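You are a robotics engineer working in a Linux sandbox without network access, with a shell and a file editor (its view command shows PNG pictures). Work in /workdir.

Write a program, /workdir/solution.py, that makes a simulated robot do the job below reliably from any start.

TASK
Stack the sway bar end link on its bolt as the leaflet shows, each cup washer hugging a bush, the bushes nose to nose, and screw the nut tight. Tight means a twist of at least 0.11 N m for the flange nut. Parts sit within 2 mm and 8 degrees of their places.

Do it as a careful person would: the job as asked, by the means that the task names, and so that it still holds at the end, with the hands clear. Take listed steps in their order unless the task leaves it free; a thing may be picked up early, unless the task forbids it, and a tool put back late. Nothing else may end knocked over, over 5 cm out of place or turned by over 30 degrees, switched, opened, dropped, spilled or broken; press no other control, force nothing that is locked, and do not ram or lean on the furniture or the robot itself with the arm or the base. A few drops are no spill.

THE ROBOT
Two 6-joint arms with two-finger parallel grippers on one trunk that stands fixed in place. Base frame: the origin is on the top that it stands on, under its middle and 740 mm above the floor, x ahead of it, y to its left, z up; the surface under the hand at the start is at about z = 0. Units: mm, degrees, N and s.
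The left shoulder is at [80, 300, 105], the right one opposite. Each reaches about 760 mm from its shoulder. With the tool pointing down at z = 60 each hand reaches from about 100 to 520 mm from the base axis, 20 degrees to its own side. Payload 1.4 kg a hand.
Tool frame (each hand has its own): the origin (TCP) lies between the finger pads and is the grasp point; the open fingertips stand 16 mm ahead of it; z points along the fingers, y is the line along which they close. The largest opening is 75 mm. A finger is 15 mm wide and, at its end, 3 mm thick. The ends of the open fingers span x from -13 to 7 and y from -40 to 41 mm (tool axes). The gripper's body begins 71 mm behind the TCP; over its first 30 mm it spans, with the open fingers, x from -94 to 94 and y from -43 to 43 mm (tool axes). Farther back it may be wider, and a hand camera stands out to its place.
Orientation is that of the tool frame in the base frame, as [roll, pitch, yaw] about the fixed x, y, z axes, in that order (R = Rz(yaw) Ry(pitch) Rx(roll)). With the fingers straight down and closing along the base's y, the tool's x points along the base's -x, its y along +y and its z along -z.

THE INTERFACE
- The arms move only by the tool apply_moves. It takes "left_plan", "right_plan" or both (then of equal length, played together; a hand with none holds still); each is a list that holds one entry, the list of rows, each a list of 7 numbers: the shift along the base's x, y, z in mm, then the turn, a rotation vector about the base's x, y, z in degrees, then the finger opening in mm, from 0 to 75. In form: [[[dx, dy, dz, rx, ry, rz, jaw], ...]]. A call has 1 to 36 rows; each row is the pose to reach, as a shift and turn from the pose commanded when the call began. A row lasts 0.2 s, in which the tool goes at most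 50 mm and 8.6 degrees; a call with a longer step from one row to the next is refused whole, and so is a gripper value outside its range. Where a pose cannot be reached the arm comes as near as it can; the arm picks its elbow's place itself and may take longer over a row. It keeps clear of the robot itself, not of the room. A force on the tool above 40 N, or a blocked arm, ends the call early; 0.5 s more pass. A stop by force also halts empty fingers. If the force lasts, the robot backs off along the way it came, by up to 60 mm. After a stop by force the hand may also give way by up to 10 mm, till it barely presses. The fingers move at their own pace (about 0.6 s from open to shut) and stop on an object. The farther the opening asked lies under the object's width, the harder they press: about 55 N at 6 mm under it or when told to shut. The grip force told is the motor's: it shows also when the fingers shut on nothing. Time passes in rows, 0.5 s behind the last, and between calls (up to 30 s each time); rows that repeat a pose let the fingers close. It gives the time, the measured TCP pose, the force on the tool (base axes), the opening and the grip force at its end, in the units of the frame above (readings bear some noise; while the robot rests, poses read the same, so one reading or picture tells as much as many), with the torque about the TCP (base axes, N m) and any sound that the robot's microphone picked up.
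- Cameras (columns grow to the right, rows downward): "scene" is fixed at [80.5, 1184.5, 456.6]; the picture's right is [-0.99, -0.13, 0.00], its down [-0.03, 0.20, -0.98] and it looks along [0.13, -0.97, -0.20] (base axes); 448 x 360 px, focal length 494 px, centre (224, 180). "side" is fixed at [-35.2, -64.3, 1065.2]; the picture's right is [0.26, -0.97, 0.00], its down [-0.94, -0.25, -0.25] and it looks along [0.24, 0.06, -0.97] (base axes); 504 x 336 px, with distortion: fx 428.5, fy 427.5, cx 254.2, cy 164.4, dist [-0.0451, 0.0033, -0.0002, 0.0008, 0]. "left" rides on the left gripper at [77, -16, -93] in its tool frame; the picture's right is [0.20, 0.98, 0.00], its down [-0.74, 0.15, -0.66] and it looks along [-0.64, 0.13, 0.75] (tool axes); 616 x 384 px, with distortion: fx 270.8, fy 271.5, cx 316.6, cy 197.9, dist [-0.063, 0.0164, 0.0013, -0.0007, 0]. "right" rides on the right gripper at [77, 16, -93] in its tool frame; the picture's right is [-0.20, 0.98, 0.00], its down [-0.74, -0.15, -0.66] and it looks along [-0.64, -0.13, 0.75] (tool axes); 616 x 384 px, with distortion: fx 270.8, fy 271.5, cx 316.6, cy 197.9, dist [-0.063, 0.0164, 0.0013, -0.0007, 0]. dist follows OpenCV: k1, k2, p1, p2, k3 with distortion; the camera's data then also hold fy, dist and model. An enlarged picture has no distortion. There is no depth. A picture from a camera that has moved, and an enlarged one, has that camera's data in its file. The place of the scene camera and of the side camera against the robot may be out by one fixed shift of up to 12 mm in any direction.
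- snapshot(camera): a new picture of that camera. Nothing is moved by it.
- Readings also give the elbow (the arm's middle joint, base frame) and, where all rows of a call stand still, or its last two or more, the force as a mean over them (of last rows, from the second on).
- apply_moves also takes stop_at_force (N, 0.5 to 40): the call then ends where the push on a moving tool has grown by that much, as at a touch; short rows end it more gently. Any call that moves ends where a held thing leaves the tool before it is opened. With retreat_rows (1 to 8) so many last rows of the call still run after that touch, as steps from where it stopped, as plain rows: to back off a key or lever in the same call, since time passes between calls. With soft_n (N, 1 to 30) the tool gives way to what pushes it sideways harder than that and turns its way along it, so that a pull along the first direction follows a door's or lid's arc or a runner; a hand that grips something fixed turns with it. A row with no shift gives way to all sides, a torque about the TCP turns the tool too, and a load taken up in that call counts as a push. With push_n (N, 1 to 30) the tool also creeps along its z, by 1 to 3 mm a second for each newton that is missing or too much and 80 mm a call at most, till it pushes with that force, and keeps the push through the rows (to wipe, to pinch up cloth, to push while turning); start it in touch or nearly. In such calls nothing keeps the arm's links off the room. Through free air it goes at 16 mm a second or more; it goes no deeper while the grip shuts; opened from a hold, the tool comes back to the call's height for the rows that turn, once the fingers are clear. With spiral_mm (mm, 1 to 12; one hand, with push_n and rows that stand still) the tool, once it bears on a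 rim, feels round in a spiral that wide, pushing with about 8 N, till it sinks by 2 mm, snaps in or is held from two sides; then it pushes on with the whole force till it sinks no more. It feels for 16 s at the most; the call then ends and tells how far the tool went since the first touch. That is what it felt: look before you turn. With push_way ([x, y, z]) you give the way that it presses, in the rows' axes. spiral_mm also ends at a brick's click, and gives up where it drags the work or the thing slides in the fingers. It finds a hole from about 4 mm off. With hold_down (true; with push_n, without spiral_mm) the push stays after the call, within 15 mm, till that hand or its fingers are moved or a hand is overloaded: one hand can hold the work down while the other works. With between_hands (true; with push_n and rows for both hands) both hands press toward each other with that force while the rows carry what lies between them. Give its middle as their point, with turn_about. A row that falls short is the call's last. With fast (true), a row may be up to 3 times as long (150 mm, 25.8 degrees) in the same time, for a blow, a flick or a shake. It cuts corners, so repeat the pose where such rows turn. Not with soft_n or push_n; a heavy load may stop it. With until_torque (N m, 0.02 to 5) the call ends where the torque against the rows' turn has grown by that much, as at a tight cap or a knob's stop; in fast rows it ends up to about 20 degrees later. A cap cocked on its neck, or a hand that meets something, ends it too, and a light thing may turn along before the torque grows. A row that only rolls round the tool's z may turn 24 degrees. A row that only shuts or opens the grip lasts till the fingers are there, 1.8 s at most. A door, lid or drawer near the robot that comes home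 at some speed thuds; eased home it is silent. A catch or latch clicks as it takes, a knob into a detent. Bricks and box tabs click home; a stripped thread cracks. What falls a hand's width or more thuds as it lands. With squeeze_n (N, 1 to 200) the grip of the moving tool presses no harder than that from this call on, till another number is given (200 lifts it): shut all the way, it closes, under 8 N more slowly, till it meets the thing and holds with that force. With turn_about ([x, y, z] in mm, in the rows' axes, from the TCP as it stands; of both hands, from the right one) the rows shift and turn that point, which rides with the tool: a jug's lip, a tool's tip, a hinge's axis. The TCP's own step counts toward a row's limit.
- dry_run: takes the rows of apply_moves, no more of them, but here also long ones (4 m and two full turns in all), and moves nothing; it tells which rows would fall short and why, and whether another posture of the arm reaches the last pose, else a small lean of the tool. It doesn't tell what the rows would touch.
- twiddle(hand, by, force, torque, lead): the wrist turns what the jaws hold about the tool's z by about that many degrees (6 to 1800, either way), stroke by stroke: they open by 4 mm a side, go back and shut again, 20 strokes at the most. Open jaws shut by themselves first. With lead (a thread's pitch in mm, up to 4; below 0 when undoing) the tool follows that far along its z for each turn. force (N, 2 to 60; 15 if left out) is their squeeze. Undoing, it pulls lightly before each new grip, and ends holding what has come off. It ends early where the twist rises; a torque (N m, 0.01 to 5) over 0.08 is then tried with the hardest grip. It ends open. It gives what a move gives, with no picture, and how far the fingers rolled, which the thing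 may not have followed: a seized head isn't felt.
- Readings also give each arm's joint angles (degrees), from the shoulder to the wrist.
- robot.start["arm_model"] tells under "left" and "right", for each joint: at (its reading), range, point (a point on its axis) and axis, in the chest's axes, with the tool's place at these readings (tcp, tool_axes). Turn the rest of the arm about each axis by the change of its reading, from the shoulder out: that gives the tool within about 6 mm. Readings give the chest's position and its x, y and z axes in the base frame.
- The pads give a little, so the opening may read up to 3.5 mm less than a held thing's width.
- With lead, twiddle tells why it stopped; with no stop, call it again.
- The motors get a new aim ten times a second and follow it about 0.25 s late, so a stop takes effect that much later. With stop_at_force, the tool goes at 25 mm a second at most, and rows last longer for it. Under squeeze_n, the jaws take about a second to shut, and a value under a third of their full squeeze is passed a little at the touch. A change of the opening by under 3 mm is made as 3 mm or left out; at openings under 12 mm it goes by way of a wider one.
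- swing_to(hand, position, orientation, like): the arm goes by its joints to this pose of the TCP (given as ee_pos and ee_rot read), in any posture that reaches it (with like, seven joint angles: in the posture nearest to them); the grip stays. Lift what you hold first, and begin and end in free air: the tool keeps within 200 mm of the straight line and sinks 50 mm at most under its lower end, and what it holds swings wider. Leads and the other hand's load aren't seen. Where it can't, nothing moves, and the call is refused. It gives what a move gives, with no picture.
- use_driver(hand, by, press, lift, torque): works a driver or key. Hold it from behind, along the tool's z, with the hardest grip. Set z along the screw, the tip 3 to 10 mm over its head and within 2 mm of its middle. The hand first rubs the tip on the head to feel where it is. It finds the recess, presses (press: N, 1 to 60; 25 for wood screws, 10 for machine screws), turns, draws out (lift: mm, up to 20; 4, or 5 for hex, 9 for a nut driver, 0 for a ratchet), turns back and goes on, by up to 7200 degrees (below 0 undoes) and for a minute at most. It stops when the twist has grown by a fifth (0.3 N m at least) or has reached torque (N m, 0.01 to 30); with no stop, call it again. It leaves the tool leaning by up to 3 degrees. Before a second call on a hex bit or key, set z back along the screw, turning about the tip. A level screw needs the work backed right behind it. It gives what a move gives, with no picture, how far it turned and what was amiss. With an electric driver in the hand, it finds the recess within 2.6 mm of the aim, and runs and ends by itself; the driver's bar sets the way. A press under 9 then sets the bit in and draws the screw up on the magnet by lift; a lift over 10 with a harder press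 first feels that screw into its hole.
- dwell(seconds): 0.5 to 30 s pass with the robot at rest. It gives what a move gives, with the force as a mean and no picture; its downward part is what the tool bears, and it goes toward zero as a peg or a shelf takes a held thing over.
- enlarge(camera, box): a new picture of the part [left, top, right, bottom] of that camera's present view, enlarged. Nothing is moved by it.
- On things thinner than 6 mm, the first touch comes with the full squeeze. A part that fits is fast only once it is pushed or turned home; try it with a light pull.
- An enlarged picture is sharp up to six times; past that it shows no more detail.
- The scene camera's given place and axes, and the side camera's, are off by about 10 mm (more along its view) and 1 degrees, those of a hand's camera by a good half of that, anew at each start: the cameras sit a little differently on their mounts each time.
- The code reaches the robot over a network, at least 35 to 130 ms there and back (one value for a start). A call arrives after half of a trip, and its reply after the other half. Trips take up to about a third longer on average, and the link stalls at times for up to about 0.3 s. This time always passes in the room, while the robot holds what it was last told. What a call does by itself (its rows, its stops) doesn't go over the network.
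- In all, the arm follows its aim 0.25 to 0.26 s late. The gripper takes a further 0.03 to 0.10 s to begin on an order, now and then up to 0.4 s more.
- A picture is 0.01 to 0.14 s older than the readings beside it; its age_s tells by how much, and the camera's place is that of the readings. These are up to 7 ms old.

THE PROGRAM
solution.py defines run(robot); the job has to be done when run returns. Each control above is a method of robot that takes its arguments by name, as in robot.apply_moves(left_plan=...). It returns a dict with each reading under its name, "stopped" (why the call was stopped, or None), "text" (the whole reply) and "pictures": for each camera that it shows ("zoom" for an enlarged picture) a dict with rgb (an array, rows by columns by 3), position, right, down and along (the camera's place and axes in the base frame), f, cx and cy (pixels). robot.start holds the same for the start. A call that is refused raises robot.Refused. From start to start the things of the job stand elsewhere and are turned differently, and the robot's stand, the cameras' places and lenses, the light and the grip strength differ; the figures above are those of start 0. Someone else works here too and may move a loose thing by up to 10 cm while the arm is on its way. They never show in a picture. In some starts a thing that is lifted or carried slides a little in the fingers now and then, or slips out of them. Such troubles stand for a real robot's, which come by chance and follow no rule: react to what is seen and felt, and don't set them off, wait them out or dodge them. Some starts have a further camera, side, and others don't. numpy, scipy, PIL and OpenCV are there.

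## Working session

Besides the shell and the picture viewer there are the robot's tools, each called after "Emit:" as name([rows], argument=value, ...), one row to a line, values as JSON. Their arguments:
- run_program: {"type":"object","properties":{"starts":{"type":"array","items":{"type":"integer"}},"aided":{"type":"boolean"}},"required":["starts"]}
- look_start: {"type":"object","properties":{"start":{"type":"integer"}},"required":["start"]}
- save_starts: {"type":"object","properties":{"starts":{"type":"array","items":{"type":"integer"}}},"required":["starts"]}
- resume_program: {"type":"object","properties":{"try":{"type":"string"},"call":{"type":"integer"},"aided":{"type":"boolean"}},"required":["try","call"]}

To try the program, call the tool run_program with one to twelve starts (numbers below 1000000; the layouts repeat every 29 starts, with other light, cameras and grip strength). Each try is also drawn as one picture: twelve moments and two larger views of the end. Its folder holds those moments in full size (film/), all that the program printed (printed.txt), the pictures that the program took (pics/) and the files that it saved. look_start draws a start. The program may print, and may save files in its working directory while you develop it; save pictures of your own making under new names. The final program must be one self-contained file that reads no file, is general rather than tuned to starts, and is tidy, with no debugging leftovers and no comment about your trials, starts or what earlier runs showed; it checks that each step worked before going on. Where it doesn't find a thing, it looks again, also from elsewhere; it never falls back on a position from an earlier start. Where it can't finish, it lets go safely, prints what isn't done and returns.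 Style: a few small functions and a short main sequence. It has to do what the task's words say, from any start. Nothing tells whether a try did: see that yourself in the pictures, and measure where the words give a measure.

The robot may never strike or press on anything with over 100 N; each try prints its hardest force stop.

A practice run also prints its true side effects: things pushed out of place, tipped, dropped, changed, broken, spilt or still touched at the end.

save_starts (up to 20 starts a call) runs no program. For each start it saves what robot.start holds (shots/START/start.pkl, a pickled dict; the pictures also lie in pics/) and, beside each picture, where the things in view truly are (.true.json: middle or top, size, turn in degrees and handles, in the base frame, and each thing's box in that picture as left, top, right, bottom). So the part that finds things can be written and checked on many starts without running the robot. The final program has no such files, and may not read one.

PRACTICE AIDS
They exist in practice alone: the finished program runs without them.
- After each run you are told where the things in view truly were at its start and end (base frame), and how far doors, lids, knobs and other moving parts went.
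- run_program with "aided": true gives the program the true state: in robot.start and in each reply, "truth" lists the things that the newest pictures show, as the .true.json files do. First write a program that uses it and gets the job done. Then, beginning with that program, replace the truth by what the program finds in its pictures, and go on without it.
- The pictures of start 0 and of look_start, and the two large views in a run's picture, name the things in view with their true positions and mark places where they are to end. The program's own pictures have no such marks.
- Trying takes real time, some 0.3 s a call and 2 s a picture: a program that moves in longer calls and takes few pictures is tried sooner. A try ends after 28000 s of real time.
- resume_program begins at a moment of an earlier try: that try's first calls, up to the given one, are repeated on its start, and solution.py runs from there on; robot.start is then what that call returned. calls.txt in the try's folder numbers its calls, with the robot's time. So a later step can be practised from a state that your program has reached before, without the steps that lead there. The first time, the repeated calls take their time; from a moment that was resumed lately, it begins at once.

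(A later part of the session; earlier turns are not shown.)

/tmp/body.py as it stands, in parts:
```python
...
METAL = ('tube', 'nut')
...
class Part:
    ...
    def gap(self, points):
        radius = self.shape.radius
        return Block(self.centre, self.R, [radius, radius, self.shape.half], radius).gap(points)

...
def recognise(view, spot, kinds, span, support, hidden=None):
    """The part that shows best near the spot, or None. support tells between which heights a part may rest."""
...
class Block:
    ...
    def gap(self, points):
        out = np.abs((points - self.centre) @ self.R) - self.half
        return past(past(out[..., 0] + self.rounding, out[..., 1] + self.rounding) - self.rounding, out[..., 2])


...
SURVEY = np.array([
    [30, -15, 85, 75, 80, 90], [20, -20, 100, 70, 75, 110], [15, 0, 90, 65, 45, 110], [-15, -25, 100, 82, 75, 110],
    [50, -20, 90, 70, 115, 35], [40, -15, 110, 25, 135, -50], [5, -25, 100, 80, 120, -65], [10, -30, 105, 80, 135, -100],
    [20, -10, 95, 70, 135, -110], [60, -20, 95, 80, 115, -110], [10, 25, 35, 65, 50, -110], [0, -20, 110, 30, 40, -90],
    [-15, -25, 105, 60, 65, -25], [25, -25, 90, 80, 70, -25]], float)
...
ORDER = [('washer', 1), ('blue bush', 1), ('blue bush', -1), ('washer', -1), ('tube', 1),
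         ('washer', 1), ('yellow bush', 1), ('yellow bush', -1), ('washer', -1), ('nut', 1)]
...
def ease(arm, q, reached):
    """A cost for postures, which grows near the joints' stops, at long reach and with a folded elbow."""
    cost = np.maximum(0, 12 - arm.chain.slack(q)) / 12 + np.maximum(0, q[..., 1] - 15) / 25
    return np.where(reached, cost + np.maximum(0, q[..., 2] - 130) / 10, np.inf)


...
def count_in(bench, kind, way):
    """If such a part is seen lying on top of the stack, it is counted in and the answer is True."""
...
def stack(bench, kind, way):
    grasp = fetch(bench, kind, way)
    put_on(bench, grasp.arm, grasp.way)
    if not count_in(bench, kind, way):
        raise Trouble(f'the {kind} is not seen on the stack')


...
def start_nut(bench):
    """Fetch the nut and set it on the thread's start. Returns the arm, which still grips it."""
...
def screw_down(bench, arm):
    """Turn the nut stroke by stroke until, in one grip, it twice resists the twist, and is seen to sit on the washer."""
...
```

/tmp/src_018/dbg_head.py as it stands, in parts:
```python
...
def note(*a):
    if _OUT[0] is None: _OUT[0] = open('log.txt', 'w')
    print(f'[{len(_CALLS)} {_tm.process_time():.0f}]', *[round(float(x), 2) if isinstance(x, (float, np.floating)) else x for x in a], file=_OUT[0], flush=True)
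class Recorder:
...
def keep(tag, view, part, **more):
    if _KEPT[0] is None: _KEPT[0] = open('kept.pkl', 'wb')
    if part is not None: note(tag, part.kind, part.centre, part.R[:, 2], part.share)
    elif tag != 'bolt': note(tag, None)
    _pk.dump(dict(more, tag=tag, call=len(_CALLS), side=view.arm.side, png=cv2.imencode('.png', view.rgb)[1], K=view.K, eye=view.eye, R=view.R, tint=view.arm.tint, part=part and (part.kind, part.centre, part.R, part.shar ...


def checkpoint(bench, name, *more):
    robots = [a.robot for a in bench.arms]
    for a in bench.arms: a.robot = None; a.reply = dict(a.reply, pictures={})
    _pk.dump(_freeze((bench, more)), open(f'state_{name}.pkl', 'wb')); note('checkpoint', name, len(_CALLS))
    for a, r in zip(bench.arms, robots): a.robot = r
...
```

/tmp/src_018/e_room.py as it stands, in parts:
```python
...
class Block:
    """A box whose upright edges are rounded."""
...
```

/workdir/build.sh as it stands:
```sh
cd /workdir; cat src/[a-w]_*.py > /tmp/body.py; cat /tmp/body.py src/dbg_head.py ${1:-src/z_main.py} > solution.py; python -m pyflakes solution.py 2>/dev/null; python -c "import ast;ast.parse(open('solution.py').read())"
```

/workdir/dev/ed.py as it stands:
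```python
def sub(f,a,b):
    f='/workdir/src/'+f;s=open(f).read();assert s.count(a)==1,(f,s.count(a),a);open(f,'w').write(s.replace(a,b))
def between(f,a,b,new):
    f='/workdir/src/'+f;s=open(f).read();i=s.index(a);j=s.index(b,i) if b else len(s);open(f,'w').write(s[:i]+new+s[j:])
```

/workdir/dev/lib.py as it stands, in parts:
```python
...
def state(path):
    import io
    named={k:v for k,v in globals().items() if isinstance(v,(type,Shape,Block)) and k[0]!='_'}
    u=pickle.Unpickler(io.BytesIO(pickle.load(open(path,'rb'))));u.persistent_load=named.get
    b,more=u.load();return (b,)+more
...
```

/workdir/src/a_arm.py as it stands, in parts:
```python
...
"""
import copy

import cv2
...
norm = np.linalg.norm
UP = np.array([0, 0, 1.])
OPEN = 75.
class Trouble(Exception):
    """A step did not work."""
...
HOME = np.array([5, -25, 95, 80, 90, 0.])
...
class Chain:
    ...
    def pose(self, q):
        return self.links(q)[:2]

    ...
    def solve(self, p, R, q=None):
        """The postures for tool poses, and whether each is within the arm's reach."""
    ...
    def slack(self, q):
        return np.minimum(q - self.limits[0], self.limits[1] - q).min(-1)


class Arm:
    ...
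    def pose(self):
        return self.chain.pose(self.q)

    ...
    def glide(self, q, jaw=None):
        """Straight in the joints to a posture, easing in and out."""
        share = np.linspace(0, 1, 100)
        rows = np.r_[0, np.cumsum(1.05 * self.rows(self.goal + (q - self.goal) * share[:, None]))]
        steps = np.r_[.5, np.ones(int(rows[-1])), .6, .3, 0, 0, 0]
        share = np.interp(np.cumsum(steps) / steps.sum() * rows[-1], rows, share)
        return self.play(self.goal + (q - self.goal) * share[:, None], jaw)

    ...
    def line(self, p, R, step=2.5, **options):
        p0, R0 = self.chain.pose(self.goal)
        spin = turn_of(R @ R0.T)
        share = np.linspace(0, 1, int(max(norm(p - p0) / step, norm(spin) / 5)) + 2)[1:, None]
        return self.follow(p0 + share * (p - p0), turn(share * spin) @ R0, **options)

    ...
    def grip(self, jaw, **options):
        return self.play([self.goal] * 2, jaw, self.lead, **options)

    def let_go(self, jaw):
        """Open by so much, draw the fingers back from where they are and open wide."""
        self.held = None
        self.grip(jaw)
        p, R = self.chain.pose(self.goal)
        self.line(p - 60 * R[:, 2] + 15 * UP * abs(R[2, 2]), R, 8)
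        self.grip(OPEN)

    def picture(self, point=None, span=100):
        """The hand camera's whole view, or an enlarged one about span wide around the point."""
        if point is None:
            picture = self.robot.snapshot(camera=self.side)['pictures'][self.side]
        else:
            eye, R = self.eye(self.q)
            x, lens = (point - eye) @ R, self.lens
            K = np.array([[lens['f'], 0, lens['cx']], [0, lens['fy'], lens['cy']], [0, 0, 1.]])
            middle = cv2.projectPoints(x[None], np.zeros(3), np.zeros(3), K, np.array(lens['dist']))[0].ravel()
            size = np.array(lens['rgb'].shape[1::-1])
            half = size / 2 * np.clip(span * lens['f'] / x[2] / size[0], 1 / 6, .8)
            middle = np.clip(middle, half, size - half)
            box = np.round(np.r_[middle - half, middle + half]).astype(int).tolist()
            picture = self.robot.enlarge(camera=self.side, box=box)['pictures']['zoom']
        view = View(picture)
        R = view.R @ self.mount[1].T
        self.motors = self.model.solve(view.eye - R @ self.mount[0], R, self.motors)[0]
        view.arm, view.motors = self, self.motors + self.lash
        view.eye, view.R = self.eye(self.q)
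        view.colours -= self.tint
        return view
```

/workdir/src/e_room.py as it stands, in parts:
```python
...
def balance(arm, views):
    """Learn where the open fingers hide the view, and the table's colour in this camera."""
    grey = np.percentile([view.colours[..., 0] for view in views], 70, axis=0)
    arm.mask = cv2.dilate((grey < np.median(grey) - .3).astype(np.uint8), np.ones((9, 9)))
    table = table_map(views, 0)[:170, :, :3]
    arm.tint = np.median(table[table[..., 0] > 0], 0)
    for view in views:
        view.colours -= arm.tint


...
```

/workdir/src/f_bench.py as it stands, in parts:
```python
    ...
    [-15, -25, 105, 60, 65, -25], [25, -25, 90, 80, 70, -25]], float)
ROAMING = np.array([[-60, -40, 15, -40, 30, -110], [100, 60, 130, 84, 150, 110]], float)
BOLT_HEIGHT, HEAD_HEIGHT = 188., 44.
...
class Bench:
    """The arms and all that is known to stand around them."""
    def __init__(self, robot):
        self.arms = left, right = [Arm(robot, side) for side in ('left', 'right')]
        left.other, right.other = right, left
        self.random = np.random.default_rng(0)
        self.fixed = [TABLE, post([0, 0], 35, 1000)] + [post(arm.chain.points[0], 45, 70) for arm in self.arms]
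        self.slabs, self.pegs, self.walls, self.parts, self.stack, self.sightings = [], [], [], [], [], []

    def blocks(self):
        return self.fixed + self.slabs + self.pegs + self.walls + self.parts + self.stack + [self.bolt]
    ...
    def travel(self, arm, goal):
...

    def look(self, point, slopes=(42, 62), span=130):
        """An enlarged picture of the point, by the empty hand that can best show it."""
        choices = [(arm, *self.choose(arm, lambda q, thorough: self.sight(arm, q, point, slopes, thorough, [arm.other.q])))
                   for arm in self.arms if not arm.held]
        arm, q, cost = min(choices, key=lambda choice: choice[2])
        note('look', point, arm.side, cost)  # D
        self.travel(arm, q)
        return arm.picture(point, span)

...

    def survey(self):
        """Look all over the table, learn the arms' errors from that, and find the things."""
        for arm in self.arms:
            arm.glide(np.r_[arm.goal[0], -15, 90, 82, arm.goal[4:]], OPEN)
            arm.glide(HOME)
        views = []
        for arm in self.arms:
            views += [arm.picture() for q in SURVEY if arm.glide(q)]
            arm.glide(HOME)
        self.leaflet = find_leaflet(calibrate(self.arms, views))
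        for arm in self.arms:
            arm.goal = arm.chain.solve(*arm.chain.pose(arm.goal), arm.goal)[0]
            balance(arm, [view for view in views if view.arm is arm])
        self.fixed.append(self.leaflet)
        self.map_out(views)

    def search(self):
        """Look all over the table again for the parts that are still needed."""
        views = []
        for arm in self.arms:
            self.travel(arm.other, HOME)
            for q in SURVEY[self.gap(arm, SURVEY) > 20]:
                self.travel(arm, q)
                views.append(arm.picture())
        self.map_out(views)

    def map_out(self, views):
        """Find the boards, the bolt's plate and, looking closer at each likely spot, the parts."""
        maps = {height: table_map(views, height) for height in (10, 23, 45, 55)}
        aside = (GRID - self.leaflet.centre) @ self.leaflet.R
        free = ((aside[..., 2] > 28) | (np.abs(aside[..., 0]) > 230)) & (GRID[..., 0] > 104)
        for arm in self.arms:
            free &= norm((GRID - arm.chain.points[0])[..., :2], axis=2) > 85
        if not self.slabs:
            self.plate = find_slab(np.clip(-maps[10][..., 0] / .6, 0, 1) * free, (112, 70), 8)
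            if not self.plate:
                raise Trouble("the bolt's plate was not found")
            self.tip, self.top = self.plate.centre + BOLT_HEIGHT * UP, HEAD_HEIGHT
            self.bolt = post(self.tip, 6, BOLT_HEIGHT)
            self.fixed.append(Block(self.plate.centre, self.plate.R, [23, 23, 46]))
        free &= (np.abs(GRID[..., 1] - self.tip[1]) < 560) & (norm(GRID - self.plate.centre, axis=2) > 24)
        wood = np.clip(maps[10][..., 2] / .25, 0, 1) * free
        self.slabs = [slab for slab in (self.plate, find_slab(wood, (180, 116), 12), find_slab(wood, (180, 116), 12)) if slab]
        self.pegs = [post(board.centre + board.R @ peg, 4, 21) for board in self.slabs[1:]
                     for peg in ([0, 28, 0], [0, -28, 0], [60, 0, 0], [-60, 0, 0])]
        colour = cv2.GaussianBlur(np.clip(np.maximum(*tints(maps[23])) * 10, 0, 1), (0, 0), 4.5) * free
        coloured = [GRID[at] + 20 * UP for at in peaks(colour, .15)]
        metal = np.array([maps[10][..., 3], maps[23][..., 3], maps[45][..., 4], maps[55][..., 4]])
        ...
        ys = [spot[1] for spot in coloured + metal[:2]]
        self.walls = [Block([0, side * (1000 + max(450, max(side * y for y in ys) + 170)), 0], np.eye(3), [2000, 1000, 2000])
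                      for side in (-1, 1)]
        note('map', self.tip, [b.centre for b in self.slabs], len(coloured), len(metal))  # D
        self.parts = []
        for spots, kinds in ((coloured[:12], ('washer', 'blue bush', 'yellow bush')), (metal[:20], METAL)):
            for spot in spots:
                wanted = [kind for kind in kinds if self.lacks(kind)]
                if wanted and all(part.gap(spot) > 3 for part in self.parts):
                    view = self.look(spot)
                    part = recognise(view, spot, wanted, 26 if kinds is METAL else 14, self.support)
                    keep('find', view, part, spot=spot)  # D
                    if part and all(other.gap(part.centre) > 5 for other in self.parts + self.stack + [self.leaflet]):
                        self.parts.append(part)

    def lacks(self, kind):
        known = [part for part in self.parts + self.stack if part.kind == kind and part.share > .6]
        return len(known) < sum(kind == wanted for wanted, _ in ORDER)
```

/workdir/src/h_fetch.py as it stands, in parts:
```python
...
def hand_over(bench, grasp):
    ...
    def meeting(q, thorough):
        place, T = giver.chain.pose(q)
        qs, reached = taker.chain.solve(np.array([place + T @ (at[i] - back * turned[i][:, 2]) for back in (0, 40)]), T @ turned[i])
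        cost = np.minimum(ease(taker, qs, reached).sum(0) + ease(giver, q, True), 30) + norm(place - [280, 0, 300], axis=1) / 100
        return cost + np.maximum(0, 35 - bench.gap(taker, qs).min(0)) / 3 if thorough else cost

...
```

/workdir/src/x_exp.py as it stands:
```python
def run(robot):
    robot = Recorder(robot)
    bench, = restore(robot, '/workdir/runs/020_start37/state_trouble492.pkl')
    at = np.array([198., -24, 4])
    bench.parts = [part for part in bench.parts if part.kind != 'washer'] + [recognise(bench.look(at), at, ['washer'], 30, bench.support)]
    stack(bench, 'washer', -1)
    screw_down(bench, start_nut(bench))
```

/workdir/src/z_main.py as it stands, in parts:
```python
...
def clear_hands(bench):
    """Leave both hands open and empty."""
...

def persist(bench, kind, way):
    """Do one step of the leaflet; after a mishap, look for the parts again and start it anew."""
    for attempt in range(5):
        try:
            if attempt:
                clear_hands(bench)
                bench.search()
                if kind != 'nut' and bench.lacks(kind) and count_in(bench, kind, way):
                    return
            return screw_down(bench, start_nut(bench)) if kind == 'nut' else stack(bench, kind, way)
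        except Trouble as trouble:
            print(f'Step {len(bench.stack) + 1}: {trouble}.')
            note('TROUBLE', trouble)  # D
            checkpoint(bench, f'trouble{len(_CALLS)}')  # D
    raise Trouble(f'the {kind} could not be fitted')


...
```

```bash
cd /workdir/dev && python - <<'E'
from ed import *
between('a_arm.py','    def let_go(','    def picture(','''    def let_go(self, jaw):
        """Open by so much, draw the fingers back from where they are and open wide."""
        self.held = None
        self.grip(jaw)
        p, R = self.chain.pose(self.goal)
        way = p + np.linspace(0, 1, 9)[:, None] * (15 * UP * max(0, -R[2, 2]) - 60 * R[:, 2])
        way = way[self.chain.slack(self.chain.solve(way, R, self.goal)[0]) > -3]
        if len(way):
            self.line(way[-1], R, 8)
        self.grip(OPEN)

''')
sub('h_fetch.py','''        cost = np.minimum(ease(taker, qs, reached).sum(0) + ease(giver, q, True), 30) + norm(place - [280, 0, 300], axis=1) / 100
''','''        cost = ease(taker, qs, reached).sum(0) + ease(giver, q, True) + ease(giver, *giver.chain.solve(place - 60 * T[..., 2], T, q))
        cost = np.minimum(cost, 30) + norm(place - [280, 0, 300], axis=1) / 100
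''')
E
cd ..; sh build.sh src/x_exp.py
```

```text
(no output)
```

Emit:
resume_program(try="020_start37", call=492)

```text
start 37: the program ran to its end; ended at 1332 s after 260 calls; force stops 0; side effects: none; picture: runs/024_start37/film.png
truly, at the start (base frame, mm): cup washer middle [169.0, 174.0, 27.0], turned -86.0 degrees; blue link bush middle [438.0, -438.0, 10.0], turned 127.0 degrees; blue link bush middle [301.0, -383.0, 22.0], turned -91.0 degrees; cup washer middle [173.0, 114.0, 24.0], turned -86.0 degrees; spacer tube middle [219.0, -382.0, 23.0], turned -56.0 degrees; cup washer middle [229.0, 118.0, 27.0], turned -86.0 degrees; yellow link bush middle [313.0, -179.0, 20.0], turned 14.0 degrees; yellow link bush middle [357.0, -384.0, 22.0], turned -91.0 degrees; cup washer middle [225.0, 178.0, 24.0], turned -86.0 degrees; flange nut middle [305.0, 5.0, 6.0], turned -120.0 degrees; bush board middle [330.0, -323.0, 11.0], turned -91.0 degrees; end link leaflet middle [587.0, -128.0, 133.0], turned -90.0 degrees; washer board middle [201.0, 116.0, 15.0], turned -86.0 degrees
truly, at the end (base frame, mm): cup washer middle [306.0, -130.0, 135.0], turned -104.0 degrees; blue link bush middle [305.0, -130.0, 56.0], turned 177.0 degrees; blue link bush middle [305.0, -130.0, 75.0], turned -103.0 degrees; cup washer middle [305.0, -130.0, 84.0], turned -121.0 degrees; spacer tube middle [305.0, -130.0, 110.0], turned -74.0 degrees; cup washer middle [305.0, -130.0, 48.0], turned -113.0 degrees; yellow link bush middle [305.0, -130.0, 144.0], turned -47.0 degrees; yellow link bush middle [305.0, -130.0, 163.0], turned -71.0 degrees; cup washer middle [305.0, -131.0, 172.0], turned -24.0 degrees; flange nut middle [305.0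, -130.0, 181.0], turned -173.0 degrees; washer board middle [201.0, 113.0, 15.0], turned -87.0 degrees; bush board middle [329.0, -323.0, 11.0], turned -92.0 degrees; end link leaflet middle [587.0, -128.0, 133.0], turned -90.0 degrees
```

```bash
cd /workdir; grep -vE "travel|regrip" runs/024_start37/log.txt | cut -c1-170 | sed -n '18,60p;105,200p'
```

```text
 [-0.24  0.62 -0.75]]
[34 12] meeting [ 31.93 -28.94 120.8  -40.    34.12 -13.54] 2.54
[40 12] before washer [240.3   10.97 463.8 ] [-0.32  0.92  0.22] 0.78
[42 12] made up [ 0.46 -0.96 -0.22] [-0.6, -0.3, -1.4]
[43 12] gripped 33.2 49.5 [ 1.01 -0.65 -0.8 ] [-0.8, -0.2, 0.8]
[51 13] stand by [35.37 -1.54 96.63 49.51 76.73 19.23] 1.09
[54 13] held washer [ 306.71 -133.82  217.93] [-0.01 -0.   -1.  ] 0.74
[58 14] held washer [ 308.93 -139.21  197.82] [ 0. -0. -1.] 0.76
[58 14] beside washer [ 308.93 -138.85  196.15] [ 0. -0. -1.] 0.61
[58 14] align [-1.19  1.21] 0.11 [ 0.5 -0.2] [ 307.51 -137.62  188.  ] [ 1.42 -1.6   6.82] 6.83 [ 1.4  -1.66 -1.16]
[60 14] aligned [-0.08  0.37 -0.16]
[61 14] entered [-0.72 -0.06 -0.3 ] [1.4, 1.3, 0.4]
[62 14] on washer [ 306.64 -139.01  180.62] [-0.  0. -1.] 0.7
[62 14] on [  0.38  -0.79 -10.95] 0.16
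[63 14] carried [-0.36 -0.6  -0.1 ] [1.1, 1.1, 0.4] [0.0, 0.01, 0.02]
[66 14] look [ 307.51 -137.62  172.4 ] left 0.31
[67 14] seat washer [ 307.39 -136.68  169.41] [-0.01 -0.01 -1.  ] 0.66
[67 14] seat [ 0.23  0.1  -3.27] 0.84
[67 15] stand by [ 36.51 -16.42  89.42  64.01  87.88   4.22] 0.86
[70 15] plan nut 1 True right -0.17 [305.87  -1.29   3.96] [ 48.37  13.05 117.9   20.05  81.97  -9.23] 31.0 63.38 30.0 [ 1.7  -0.   15.81]
[75 15] before nut [305.79  -1.54   3.62] [ 0.   -0.01  1.  ] 0.75
[77 15] made up [-0.67 -0.17  0.73] [-1.5, -1.5, -0.4]
[78 15] gripped 16.0 50.1 [0.16 1.   0.84] [-0.2, -0.7, -0.5]
[82 15] stand by [43.64  6.88 95.61 59.06 69.34 33.18] 0.96
[85 16] held nut [ 309.47 -134.92  219.99] [-0.01 -0.01  1.  ] 0.65
[89 17] held nut [ 308.39 -137.1   201.  ] [ 0.   -0.01  1.  ] 0.65
[89 17] beside nut [ 305.31 -139.73  202.01] [ 0.   -0.01  1.  ] 0.54
[89 17] align [1.54 3.61] 0.42 [-0.4 -0.4] [ 307.5  -137.57  188.  ] [0.87 0.51 7.  ] 9.46 [ 0.49 -0.3  -0.61]
[92 18] held nut [ 310.88 -132.45  199.79] [ 0.   -0.01  1.  ] 0.63
[92 18] beside nut [ 307.89 -135.08  200.66] [ 0.   -0.01  1.  ] 0.54
[92 18] align [-0.87 -1.25] 0.57 [-0.2 -0.4] [ 307.51 -137.52  188.  ] [3.36 5.13 5.79] 8.16 [0.92 0.6  0.31]
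[93 18] aligned [ 0.15 -0.19  0.18]
[94 18] entered [-0.7   0.16  2.7 ] [0.2, 0.4, 2.8]
[95 18] nut nut [ 306.92 -138.2   188.62] [0.01 0.   1.  ] 0.59
[95 18] under washer [ 307.21 -138.5   170.91] [-0.  0. -1.] 0.73
[95 18] nut gap 8.89 188.21
[95 18] stand by [43.64  6.88 95.61 59.06 69.34 33.18] 0.03
[96 18] stroke 60.0 [ 0.29 -0.8   2.64] [ 307.34 -137.72  188.  ] [-1.2, -0.7, -0.4] [0.01, -0.01, 0.07] 16.0
[99 18] nut nut [ 306.63 -138.24  188.24] [0.01 0.   1.  ] 0.65
[99 18] under washer [ 306.93 -138.41  170.8 ] [-0.  0. -1.] 0.72
[99 18] nut gap 8.57 187.72
[102 19] stroke 60.0 [2.71 0.04 1.08] [ 307.76 -138.42  188.  ] [0.1, -2.3, 0.4] [0.11, -0.13, 0.05] 16.0
[106 19] stroke 60.0 [0.   0.02 1.95] [ 307.76 -138.41  188.  ] [-1.0, -1.9, 0.1] [0.14, -0.06, 0.06] 16.0
[236 21] stroke 60.0 [-0.39 -0.09  1.37] [ 307.59 -137.61  188.  ] [-0.4, -1.1, -0.7] [-0.08, 0.07, 0.08] 16.0
[240 21] stroke 60.0 [-0.37  0.09  2.18] [ 307.56 -137.5   188.  ] [-1.0, -1.0, 0.3] [0.04, -0.03, 0.06] 16.0
[244 21] stroke 60.0 [ 0.73 -0.06  1.65] [ 307.65 -137.7   188.  ] [-1.3, -0.6, 0.3] [-0.07, 0.03, 0.05] 16.0
[248 21] stroke 60.0 [-0.43  0.07  1.68] [ 307.61 -137.58  188.  ] [-0.4, -1.5, -0.1] [0.01, -0.05, 0.07] 16.0
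[252 22] stopped right stopped in row 13 (right hand): the torque grew by the amount asked; the commanded pose is now the measured one [ 38.39  -8.67  98.85  65.03 103.91
[252 22] stroke 60.0 [ 0.19 -0.47  2.38] [ 307.61 -137.58  188.  ] [1.1, -0.1, 0.6] [0.05, 0.1, 0.05] 16.0
[253 22] stopped right stopped in row 2 (right hand): the torque grew by the amount asked; the commanded pose is now the measured one [ 38.68  -8.2   98.23  65.79 104.49 
[253 22] stroke 25 [-0.25 -2.9   0.48] [ 307.61 -137.58  188.  ] [0.2, -0.3, 2.8] [0.01, 0.1, 0.04] 16.0
[256 22] nut nut [ 306.75 -138.03  179.34] [ 0.01 -0.    1.  ] 0.61
[256 22] under washer [ 307.1  -138.33  170.83] [-0.  0. -1.] 0.71
[256 22] nut gap -0.41 178.96
```

```bash
cd /workdir/dev && python - <<'E'
from lib import *
b,=state('/workdir/runs/020_start37/state_0.pkl')
for arm in b.arms:
    balls,r=arm.balls(SURVEY);print((balls[...,2]-r)[:,:-10].min(1).round(), b.gap(arm,SURVEY).round())
    for j in (3,5):
        q=SURVEY+np.random.uniform(-j,j,(200,14,6));balls,r=arm.balls(q);print(j,(balls[...,2]-r)[...,:-10].min((0,2)).round(), arm.chain.slack(q).min().round(1))
E
```

```text
[278. 241. 239. 243. 264. 239. 233. 251. 245. 257. 350. 260. 221. 264.] [41. 40. 43. 38. 40. 41.  6. 11. 42. 40. 38. 40. 38. 38.]
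3 [244. 208. 213. 215. 240. 205. 215. 233. 223. 234. 297. 220. 191. 237.] 1.0
5 [223. 196. 183. 200. 213. 175. 197. 222. 207. 219. 269. 187. 171. 223.] -1.0
[277. 239. 235. 239. 278. 255. 249. 262. 257. 269. 361. 268. 230. 272.] [45. 44. 47. 42. 44. 45. 42. 40. 46. 44. 42. 44. 42. 42.]
3 [250. 204. 207. 216. 249. 218. 226. 242. 231. 248. 319. 232. 195. 244.] 1.0
5 [228. 190. 190. 195. 233. 194. 210. 232. 213. 233. 276. 195. 170. 228.] -1.0
```

```bash
cd /workdir/dev && python - <<'E'
from ed import *
sub('a_arm.py','import copy\n','import contextlib\nimport copy\n')
sub('f_bench.py','ROAMING =','ELSEWHERE = np.array([3, -2, 0, -1, 0, 0])\nROAMING =')
sub('f_bench.py','''        self.slabs, self.pegs, self.walls, self.parts, self.stack, self.sightings = [], [], [], [], [], []
''','''        self.slabs, self.pegs, self.walls, self.parts, self.stack, self.sightings = [], [], [], [], [], []
        self.leaflet = self.plate = self.bolt = self.tip = self.top = None
''')
sub('f_bench.py','    def look(self, point, slopes=(42, 62), span=130):','    def look(self, point, slopes, span=130):')
sub('f_bench.py','    def survey(self):','    def survey(self, attempt):')
sub('f_bench.py','for q in SURVEY if arm.glide(q)]','for q in SURVEY + attempt * ELSEWHERE if arm.glide(q)]')
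sub('f_bench.py','''        self.fixed.append(self.leaflet)
        self.map_out(views)
''','''        self.map_out(views, attempt)
''')
between('f_bench.py','    def search(','        maps = {','''    def search(self, attempt):
        """Look all over the table again, from somewhat elsewhere each time, for the parts that are still needed."""
        views, postures = [], SURVEY + attempt * ELSEWHERE
        for arm in self.arms:
            self.travel(arm.other, HOME)
            for q in postures[self.gap(arm, postures) > 20]:
                with contextlib.suppress(Trouble):
                    self.travel(arm, q)
                    views.append(arm.picture())
        self.map_out(views, attempt)

    def map_out(self, views, attempt):
        """Find the boards, the bolt's plate and, looking closer at each likely spot, the parts."""
''')
sub('f_bench.py','''            self.fixed.append(Block(self.plate.centre, self.plate.R, [23, 23, 46]))''','''            self.fixed += [self.leaflet, Block(self.plate.centre, self.plate.R, [23, 23, 46])]''')
between('f_bench.py','''                if wanted and all(part.gap(spot) > 3''','    def lacks','''                if wanted and all(part.gap(spot) > 3 for part in self.parts):
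                    with contextlib.suppress(Trouble):
                        self.identify(spot, wanted, [(42, 62), (42, 62), (58, 75), (32, 45), (42, 62)][attempt])

    def identify(self, spot, kinds, slopes):
        """Look closely at a spot and list the part that lies there, if any."""
        view = self.look(spot, slopes)
        part = recognise(view, spot, kinds, 26 if kinds[0] in METAL else 14, self.support)
        keep('find', view, part, spot=spot)  # D
        if part and all(other.gap(part.centre) > 5 for other in self.parts + self.stack + [self.leaflet]):
            self.parts.append(part)

''')
sub('e_room.py','''    arm.tint = np.median(table[table[..., 0] > 0], 0)
    for view in views:
        view.colours -= arm.tint''','''    tint = np.median(table[np.any(table != 0, axis=2)], 0)
    arm.tint = arm.tint + tint
    for view in views:
        view.colours -= tint''')
between('z_main.py','def persist(',None,'''def fit(bench, kind, way, attempt):
    """Do one step of the leaflet. After a mishap, first look for the parts again."""
    if attempt:
        clear_hands(bench)
        bench.search(attempt)
        if kind != 'nut' and bench.lacks(kind) and count_in(bench, kind, way):
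            return
    if kind == 'nut':
        screw_down(bench, start_nut(bench))
    else:
        stack(bench, kind, way)


def persist(step, *arguments):
    """Try a step up to five times."""
    for attempt in range(5):
        try:
            return step(*arguments, attempt)
        except Trouble as trouble:
            print(f'Attempt {attempt + 1}: {trouble}.')
            note('TROUBLE', trouble)  # D
            if arguments: checkpoint(arguments[0], f'trouble{len(_CALLS)}')  # D
    raise Trouble('a step failed five times')


def run(robot):
    robot = Recorder(robot)  # D
    bench = Bench(robot)
    try:
        persist(bench.survey)
        for kind, way in ORDER:
            checkpoint(bench, len(bench.stack))  # D
            persist(fit, bench, kind, way)
        print('The end link is stacked and its nut is tight.')
    except Trouble:
        print('Not done. Still to fit:', ', '.join(kind for kind, _ in ORDER[len(bench.stack):]))
    if bench.bolt:
        with contextlib.suppress(Trouble):
            clear_hands(bench)
            for arm in bench.arms:
                bench.travel(arm, HOME)
''')
E
cd ..; sh build.sh
```

```text
(no output)
```

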